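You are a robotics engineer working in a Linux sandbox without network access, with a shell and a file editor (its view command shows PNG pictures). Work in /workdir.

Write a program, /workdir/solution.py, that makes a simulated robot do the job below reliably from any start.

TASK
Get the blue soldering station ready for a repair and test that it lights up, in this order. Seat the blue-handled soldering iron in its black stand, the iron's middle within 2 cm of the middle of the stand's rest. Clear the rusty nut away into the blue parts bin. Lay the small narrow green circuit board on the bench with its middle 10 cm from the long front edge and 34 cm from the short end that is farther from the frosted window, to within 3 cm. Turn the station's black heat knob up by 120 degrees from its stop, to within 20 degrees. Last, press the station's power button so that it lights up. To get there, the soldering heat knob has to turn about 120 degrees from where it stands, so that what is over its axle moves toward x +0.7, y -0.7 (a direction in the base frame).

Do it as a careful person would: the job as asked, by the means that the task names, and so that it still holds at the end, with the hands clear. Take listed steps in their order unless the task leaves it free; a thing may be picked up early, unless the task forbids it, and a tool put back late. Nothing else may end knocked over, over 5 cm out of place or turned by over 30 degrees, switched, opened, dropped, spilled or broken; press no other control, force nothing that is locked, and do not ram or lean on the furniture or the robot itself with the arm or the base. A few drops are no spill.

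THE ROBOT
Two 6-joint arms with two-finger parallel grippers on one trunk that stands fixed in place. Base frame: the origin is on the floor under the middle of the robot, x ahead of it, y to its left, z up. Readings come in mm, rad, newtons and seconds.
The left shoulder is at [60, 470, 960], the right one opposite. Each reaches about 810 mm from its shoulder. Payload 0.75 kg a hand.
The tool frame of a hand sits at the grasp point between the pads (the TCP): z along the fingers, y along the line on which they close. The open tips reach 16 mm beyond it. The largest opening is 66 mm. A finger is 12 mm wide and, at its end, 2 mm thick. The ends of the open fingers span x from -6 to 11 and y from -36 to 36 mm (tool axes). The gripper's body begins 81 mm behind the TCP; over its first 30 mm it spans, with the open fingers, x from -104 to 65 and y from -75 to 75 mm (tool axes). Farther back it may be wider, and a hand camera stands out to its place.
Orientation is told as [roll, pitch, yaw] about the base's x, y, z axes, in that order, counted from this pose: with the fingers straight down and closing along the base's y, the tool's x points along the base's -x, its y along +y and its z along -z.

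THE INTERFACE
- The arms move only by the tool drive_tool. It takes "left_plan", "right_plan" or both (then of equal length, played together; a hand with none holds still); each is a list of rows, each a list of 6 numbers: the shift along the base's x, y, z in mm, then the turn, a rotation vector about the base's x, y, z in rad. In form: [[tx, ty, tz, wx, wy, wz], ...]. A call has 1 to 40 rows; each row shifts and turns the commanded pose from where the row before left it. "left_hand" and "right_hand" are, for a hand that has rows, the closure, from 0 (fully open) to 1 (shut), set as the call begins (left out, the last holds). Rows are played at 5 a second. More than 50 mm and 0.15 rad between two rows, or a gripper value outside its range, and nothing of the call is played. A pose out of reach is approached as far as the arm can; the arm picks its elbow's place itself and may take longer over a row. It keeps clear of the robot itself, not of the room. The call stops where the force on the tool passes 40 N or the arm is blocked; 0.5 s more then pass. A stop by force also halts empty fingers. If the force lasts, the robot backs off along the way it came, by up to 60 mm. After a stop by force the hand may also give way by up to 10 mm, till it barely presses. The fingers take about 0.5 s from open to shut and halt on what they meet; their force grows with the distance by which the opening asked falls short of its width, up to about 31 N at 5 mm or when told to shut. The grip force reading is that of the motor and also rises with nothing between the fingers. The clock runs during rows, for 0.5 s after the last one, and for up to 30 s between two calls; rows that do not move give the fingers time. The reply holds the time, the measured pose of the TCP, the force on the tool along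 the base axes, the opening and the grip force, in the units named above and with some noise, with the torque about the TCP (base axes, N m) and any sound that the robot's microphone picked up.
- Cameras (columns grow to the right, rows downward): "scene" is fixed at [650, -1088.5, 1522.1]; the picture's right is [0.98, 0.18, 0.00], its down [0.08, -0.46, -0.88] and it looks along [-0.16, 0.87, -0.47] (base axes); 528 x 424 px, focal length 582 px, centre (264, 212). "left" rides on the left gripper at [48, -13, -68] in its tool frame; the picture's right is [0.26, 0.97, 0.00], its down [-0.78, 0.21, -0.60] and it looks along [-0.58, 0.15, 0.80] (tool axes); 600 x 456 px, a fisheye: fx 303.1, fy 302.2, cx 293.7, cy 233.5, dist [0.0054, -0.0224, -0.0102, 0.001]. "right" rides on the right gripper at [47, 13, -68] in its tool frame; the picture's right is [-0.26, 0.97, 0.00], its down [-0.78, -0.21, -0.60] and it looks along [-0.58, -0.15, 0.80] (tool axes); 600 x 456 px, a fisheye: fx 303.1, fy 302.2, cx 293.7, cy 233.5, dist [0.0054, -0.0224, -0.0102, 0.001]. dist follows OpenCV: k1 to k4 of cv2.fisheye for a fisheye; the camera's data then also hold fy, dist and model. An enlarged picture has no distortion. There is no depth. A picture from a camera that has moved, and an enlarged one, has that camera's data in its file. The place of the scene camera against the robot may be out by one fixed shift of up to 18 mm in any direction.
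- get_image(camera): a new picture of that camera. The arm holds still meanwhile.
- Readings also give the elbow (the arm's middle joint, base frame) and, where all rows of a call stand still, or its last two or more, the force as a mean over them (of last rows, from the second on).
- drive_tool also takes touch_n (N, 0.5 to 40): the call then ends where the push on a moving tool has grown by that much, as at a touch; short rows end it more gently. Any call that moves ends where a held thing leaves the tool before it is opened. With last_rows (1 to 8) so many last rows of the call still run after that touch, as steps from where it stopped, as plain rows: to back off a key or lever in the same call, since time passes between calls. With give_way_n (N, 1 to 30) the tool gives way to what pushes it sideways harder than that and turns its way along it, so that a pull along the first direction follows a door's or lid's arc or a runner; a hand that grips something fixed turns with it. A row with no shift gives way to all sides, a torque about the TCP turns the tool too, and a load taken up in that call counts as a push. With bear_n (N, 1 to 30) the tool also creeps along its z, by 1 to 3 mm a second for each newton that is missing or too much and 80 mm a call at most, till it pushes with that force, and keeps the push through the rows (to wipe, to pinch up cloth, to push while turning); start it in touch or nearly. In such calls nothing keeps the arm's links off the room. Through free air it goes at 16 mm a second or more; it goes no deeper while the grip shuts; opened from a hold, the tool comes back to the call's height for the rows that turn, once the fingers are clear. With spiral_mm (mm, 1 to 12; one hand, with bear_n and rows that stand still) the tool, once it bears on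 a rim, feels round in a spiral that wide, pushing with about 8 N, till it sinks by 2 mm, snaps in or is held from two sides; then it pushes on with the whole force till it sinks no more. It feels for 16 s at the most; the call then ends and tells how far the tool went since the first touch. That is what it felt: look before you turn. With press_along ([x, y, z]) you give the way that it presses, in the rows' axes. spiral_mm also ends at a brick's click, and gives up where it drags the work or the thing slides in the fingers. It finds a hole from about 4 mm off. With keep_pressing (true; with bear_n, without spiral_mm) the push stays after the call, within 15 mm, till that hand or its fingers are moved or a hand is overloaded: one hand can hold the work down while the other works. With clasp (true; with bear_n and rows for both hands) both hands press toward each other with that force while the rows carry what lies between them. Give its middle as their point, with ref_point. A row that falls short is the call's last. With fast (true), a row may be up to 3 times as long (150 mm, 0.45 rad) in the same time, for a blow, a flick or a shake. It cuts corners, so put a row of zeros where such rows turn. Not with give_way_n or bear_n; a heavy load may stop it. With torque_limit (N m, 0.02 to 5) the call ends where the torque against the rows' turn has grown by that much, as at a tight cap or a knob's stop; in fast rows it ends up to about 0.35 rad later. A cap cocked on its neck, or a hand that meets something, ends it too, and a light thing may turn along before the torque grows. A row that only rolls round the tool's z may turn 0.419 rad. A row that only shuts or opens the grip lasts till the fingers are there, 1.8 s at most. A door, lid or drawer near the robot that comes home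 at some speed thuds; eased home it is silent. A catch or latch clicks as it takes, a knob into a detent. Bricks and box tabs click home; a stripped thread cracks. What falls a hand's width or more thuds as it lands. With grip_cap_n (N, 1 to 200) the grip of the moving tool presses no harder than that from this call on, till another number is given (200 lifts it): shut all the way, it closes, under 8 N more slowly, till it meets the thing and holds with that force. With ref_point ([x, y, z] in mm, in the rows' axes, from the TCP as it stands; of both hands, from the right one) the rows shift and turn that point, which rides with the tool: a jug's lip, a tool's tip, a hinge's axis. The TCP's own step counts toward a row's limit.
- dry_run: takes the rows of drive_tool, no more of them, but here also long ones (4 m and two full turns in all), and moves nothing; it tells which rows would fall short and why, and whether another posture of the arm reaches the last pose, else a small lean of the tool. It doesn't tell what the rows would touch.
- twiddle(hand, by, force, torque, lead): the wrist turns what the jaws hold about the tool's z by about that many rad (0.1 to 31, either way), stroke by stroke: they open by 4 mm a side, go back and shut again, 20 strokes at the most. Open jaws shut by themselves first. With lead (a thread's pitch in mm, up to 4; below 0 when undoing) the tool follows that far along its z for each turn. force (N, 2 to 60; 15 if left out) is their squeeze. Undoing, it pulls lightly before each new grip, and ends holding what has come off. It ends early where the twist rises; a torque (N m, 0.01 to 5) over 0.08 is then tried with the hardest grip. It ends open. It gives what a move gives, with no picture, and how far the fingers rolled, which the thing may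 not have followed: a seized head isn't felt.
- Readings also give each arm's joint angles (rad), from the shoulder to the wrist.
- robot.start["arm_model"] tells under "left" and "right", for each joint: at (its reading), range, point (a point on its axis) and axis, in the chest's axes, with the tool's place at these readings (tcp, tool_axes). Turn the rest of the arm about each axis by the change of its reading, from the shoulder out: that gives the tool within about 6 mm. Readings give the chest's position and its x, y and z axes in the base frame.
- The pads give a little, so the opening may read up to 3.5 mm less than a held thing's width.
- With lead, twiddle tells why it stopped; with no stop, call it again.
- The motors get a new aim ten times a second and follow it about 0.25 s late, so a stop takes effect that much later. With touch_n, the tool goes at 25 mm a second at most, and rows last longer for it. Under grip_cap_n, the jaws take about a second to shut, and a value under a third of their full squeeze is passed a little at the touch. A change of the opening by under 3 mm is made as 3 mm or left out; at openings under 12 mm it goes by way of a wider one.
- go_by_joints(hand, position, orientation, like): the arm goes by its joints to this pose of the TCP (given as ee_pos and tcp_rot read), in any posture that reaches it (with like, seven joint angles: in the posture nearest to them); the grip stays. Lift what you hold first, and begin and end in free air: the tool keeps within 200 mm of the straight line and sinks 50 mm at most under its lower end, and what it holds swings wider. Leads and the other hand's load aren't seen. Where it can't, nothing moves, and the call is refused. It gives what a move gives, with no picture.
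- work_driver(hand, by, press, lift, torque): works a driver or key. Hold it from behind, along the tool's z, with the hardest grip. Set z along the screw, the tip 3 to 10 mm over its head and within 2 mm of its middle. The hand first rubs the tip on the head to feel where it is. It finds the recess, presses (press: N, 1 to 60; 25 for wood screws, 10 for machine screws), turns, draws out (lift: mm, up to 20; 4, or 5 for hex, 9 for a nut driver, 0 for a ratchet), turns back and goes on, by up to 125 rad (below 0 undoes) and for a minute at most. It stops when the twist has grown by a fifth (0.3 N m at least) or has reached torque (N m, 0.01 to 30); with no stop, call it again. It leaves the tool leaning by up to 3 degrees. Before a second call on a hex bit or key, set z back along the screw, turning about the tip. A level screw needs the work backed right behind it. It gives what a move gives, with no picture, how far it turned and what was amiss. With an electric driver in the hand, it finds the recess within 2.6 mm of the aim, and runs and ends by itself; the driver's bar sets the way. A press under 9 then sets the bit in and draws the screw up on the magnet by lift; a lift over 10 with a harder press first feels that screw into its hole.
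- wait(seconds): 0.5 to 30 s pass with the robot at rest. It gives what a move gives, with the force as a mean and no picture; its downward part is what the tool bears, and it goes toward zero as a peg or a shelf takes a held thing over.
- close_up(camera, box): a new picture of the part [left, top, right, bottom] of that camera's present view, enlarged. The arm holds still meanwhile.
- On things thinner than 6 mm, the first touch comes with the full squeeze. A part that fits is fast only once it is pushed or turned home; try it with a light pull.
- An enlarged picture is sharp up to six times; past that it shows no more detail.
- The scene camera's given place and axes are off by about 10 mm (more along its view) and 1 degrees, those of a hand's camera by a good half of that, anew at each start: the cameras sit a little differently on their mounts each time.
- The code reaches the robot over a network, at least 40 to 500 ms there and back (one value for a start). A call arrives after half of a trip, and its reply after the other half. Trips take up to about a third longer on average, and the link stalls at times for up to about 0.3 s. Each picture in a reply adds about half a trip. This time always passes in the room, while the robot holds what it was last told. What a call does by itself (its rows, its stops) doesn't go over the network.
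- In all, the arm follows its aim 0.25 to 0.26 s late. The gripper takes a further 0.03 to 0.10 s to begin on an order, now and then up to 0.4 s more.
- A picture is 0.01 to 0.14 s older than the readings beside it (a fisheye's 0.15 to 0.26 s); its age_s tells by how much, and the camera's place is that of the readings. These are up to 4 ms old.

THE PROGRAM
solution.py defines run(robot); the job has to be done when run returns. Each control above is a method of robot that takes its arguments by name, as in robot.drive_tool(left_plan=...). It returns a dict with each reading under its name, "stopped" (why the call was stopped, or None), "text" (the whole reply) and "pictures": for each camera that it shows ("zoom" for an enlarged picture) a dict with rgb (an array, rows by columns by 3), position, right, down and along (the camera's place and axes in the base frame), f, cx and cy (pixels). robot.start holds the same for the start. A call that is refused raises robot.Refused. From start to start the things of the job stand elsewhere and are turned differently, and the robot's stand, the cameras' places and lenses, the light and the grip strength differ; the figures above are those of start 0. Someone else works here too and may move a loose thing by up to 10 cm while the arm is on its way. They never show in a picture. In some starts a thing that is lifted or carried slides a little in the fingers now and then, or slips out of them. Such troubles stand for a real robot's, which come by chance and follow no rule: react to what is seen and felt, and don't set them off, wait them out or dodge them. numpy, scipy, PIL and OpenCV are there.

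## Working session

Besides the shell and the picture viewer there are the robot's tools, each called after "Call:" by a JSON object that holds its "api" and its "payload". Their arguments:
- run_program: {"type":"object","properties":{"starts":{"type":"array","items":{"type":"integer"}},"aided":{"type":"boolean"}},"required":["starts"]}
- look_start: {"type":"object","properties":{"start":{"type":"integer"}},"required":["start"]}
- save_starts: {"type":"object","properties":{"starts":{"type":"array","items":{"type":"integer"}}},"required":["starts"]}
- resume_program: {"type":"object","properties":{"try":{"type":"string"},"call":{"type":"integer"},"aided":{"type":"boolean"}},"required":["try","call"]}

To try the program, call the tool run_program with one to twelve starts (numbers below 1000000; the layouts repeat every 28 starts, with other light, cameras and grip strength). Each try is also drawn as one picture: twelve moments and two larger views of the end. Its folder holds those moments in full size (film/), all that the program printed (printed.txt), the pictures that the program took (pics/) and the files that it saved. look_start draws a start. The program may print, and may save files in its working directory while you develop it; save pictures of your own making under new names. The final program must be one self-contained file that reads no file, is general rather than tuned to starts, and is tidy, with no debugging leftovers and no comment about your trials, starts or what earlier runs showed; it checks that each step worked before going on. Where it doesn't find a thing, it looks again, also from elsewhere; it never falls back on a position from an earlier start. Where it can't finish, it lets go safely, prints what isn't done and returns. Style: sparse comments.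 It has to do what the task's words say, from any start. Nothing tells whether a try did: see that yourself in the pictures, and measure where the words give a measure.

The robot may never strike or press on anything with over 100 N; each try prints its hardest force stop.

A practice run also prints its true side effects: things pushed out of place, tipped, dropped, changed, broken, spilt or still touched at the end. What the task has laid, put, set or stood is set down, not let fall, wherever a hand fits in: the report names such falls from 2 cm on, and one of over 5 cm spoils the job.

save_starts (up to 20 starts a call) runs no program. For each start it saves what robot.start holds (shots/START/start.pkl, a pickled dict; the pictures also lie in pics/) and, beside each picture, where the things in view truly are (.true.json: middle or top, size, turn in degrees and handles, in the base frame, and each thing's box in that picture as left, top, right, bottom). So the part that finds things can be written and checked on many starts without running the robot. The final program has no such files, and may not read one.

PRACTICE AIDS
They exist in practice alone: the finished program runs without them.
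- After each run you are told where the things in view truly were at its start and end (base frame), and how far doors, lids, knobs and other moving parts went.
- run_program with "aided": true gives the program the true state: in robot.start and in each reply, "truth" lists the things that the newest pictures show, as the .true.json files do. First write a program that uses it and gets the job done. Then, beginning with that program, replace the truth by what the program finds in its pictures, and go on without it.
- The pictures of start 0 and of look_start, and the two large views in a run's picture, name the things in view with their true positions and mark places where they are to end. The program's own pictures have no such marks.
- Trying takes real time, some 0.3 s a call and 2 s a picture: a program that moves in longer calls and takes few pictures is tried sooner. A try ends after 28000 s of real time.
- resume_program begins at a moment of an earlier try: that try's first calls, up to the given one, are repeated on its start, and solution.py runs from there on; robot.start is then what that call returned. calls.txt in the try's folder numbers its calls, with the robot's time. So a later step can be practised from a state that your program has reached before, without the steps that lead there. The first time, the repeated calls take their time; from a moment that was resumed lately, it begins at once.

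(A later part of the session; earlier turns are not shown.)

View /workdir/dev/b.png

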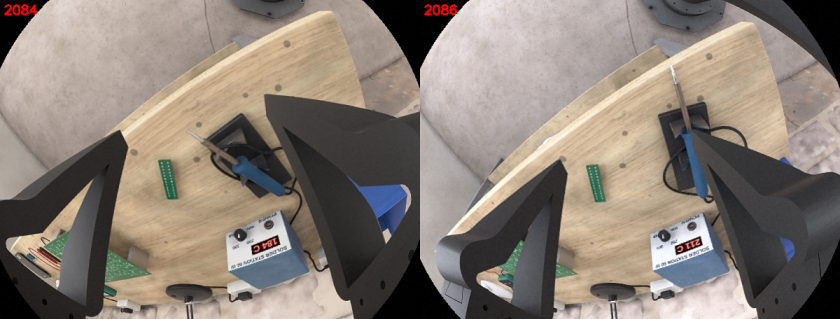

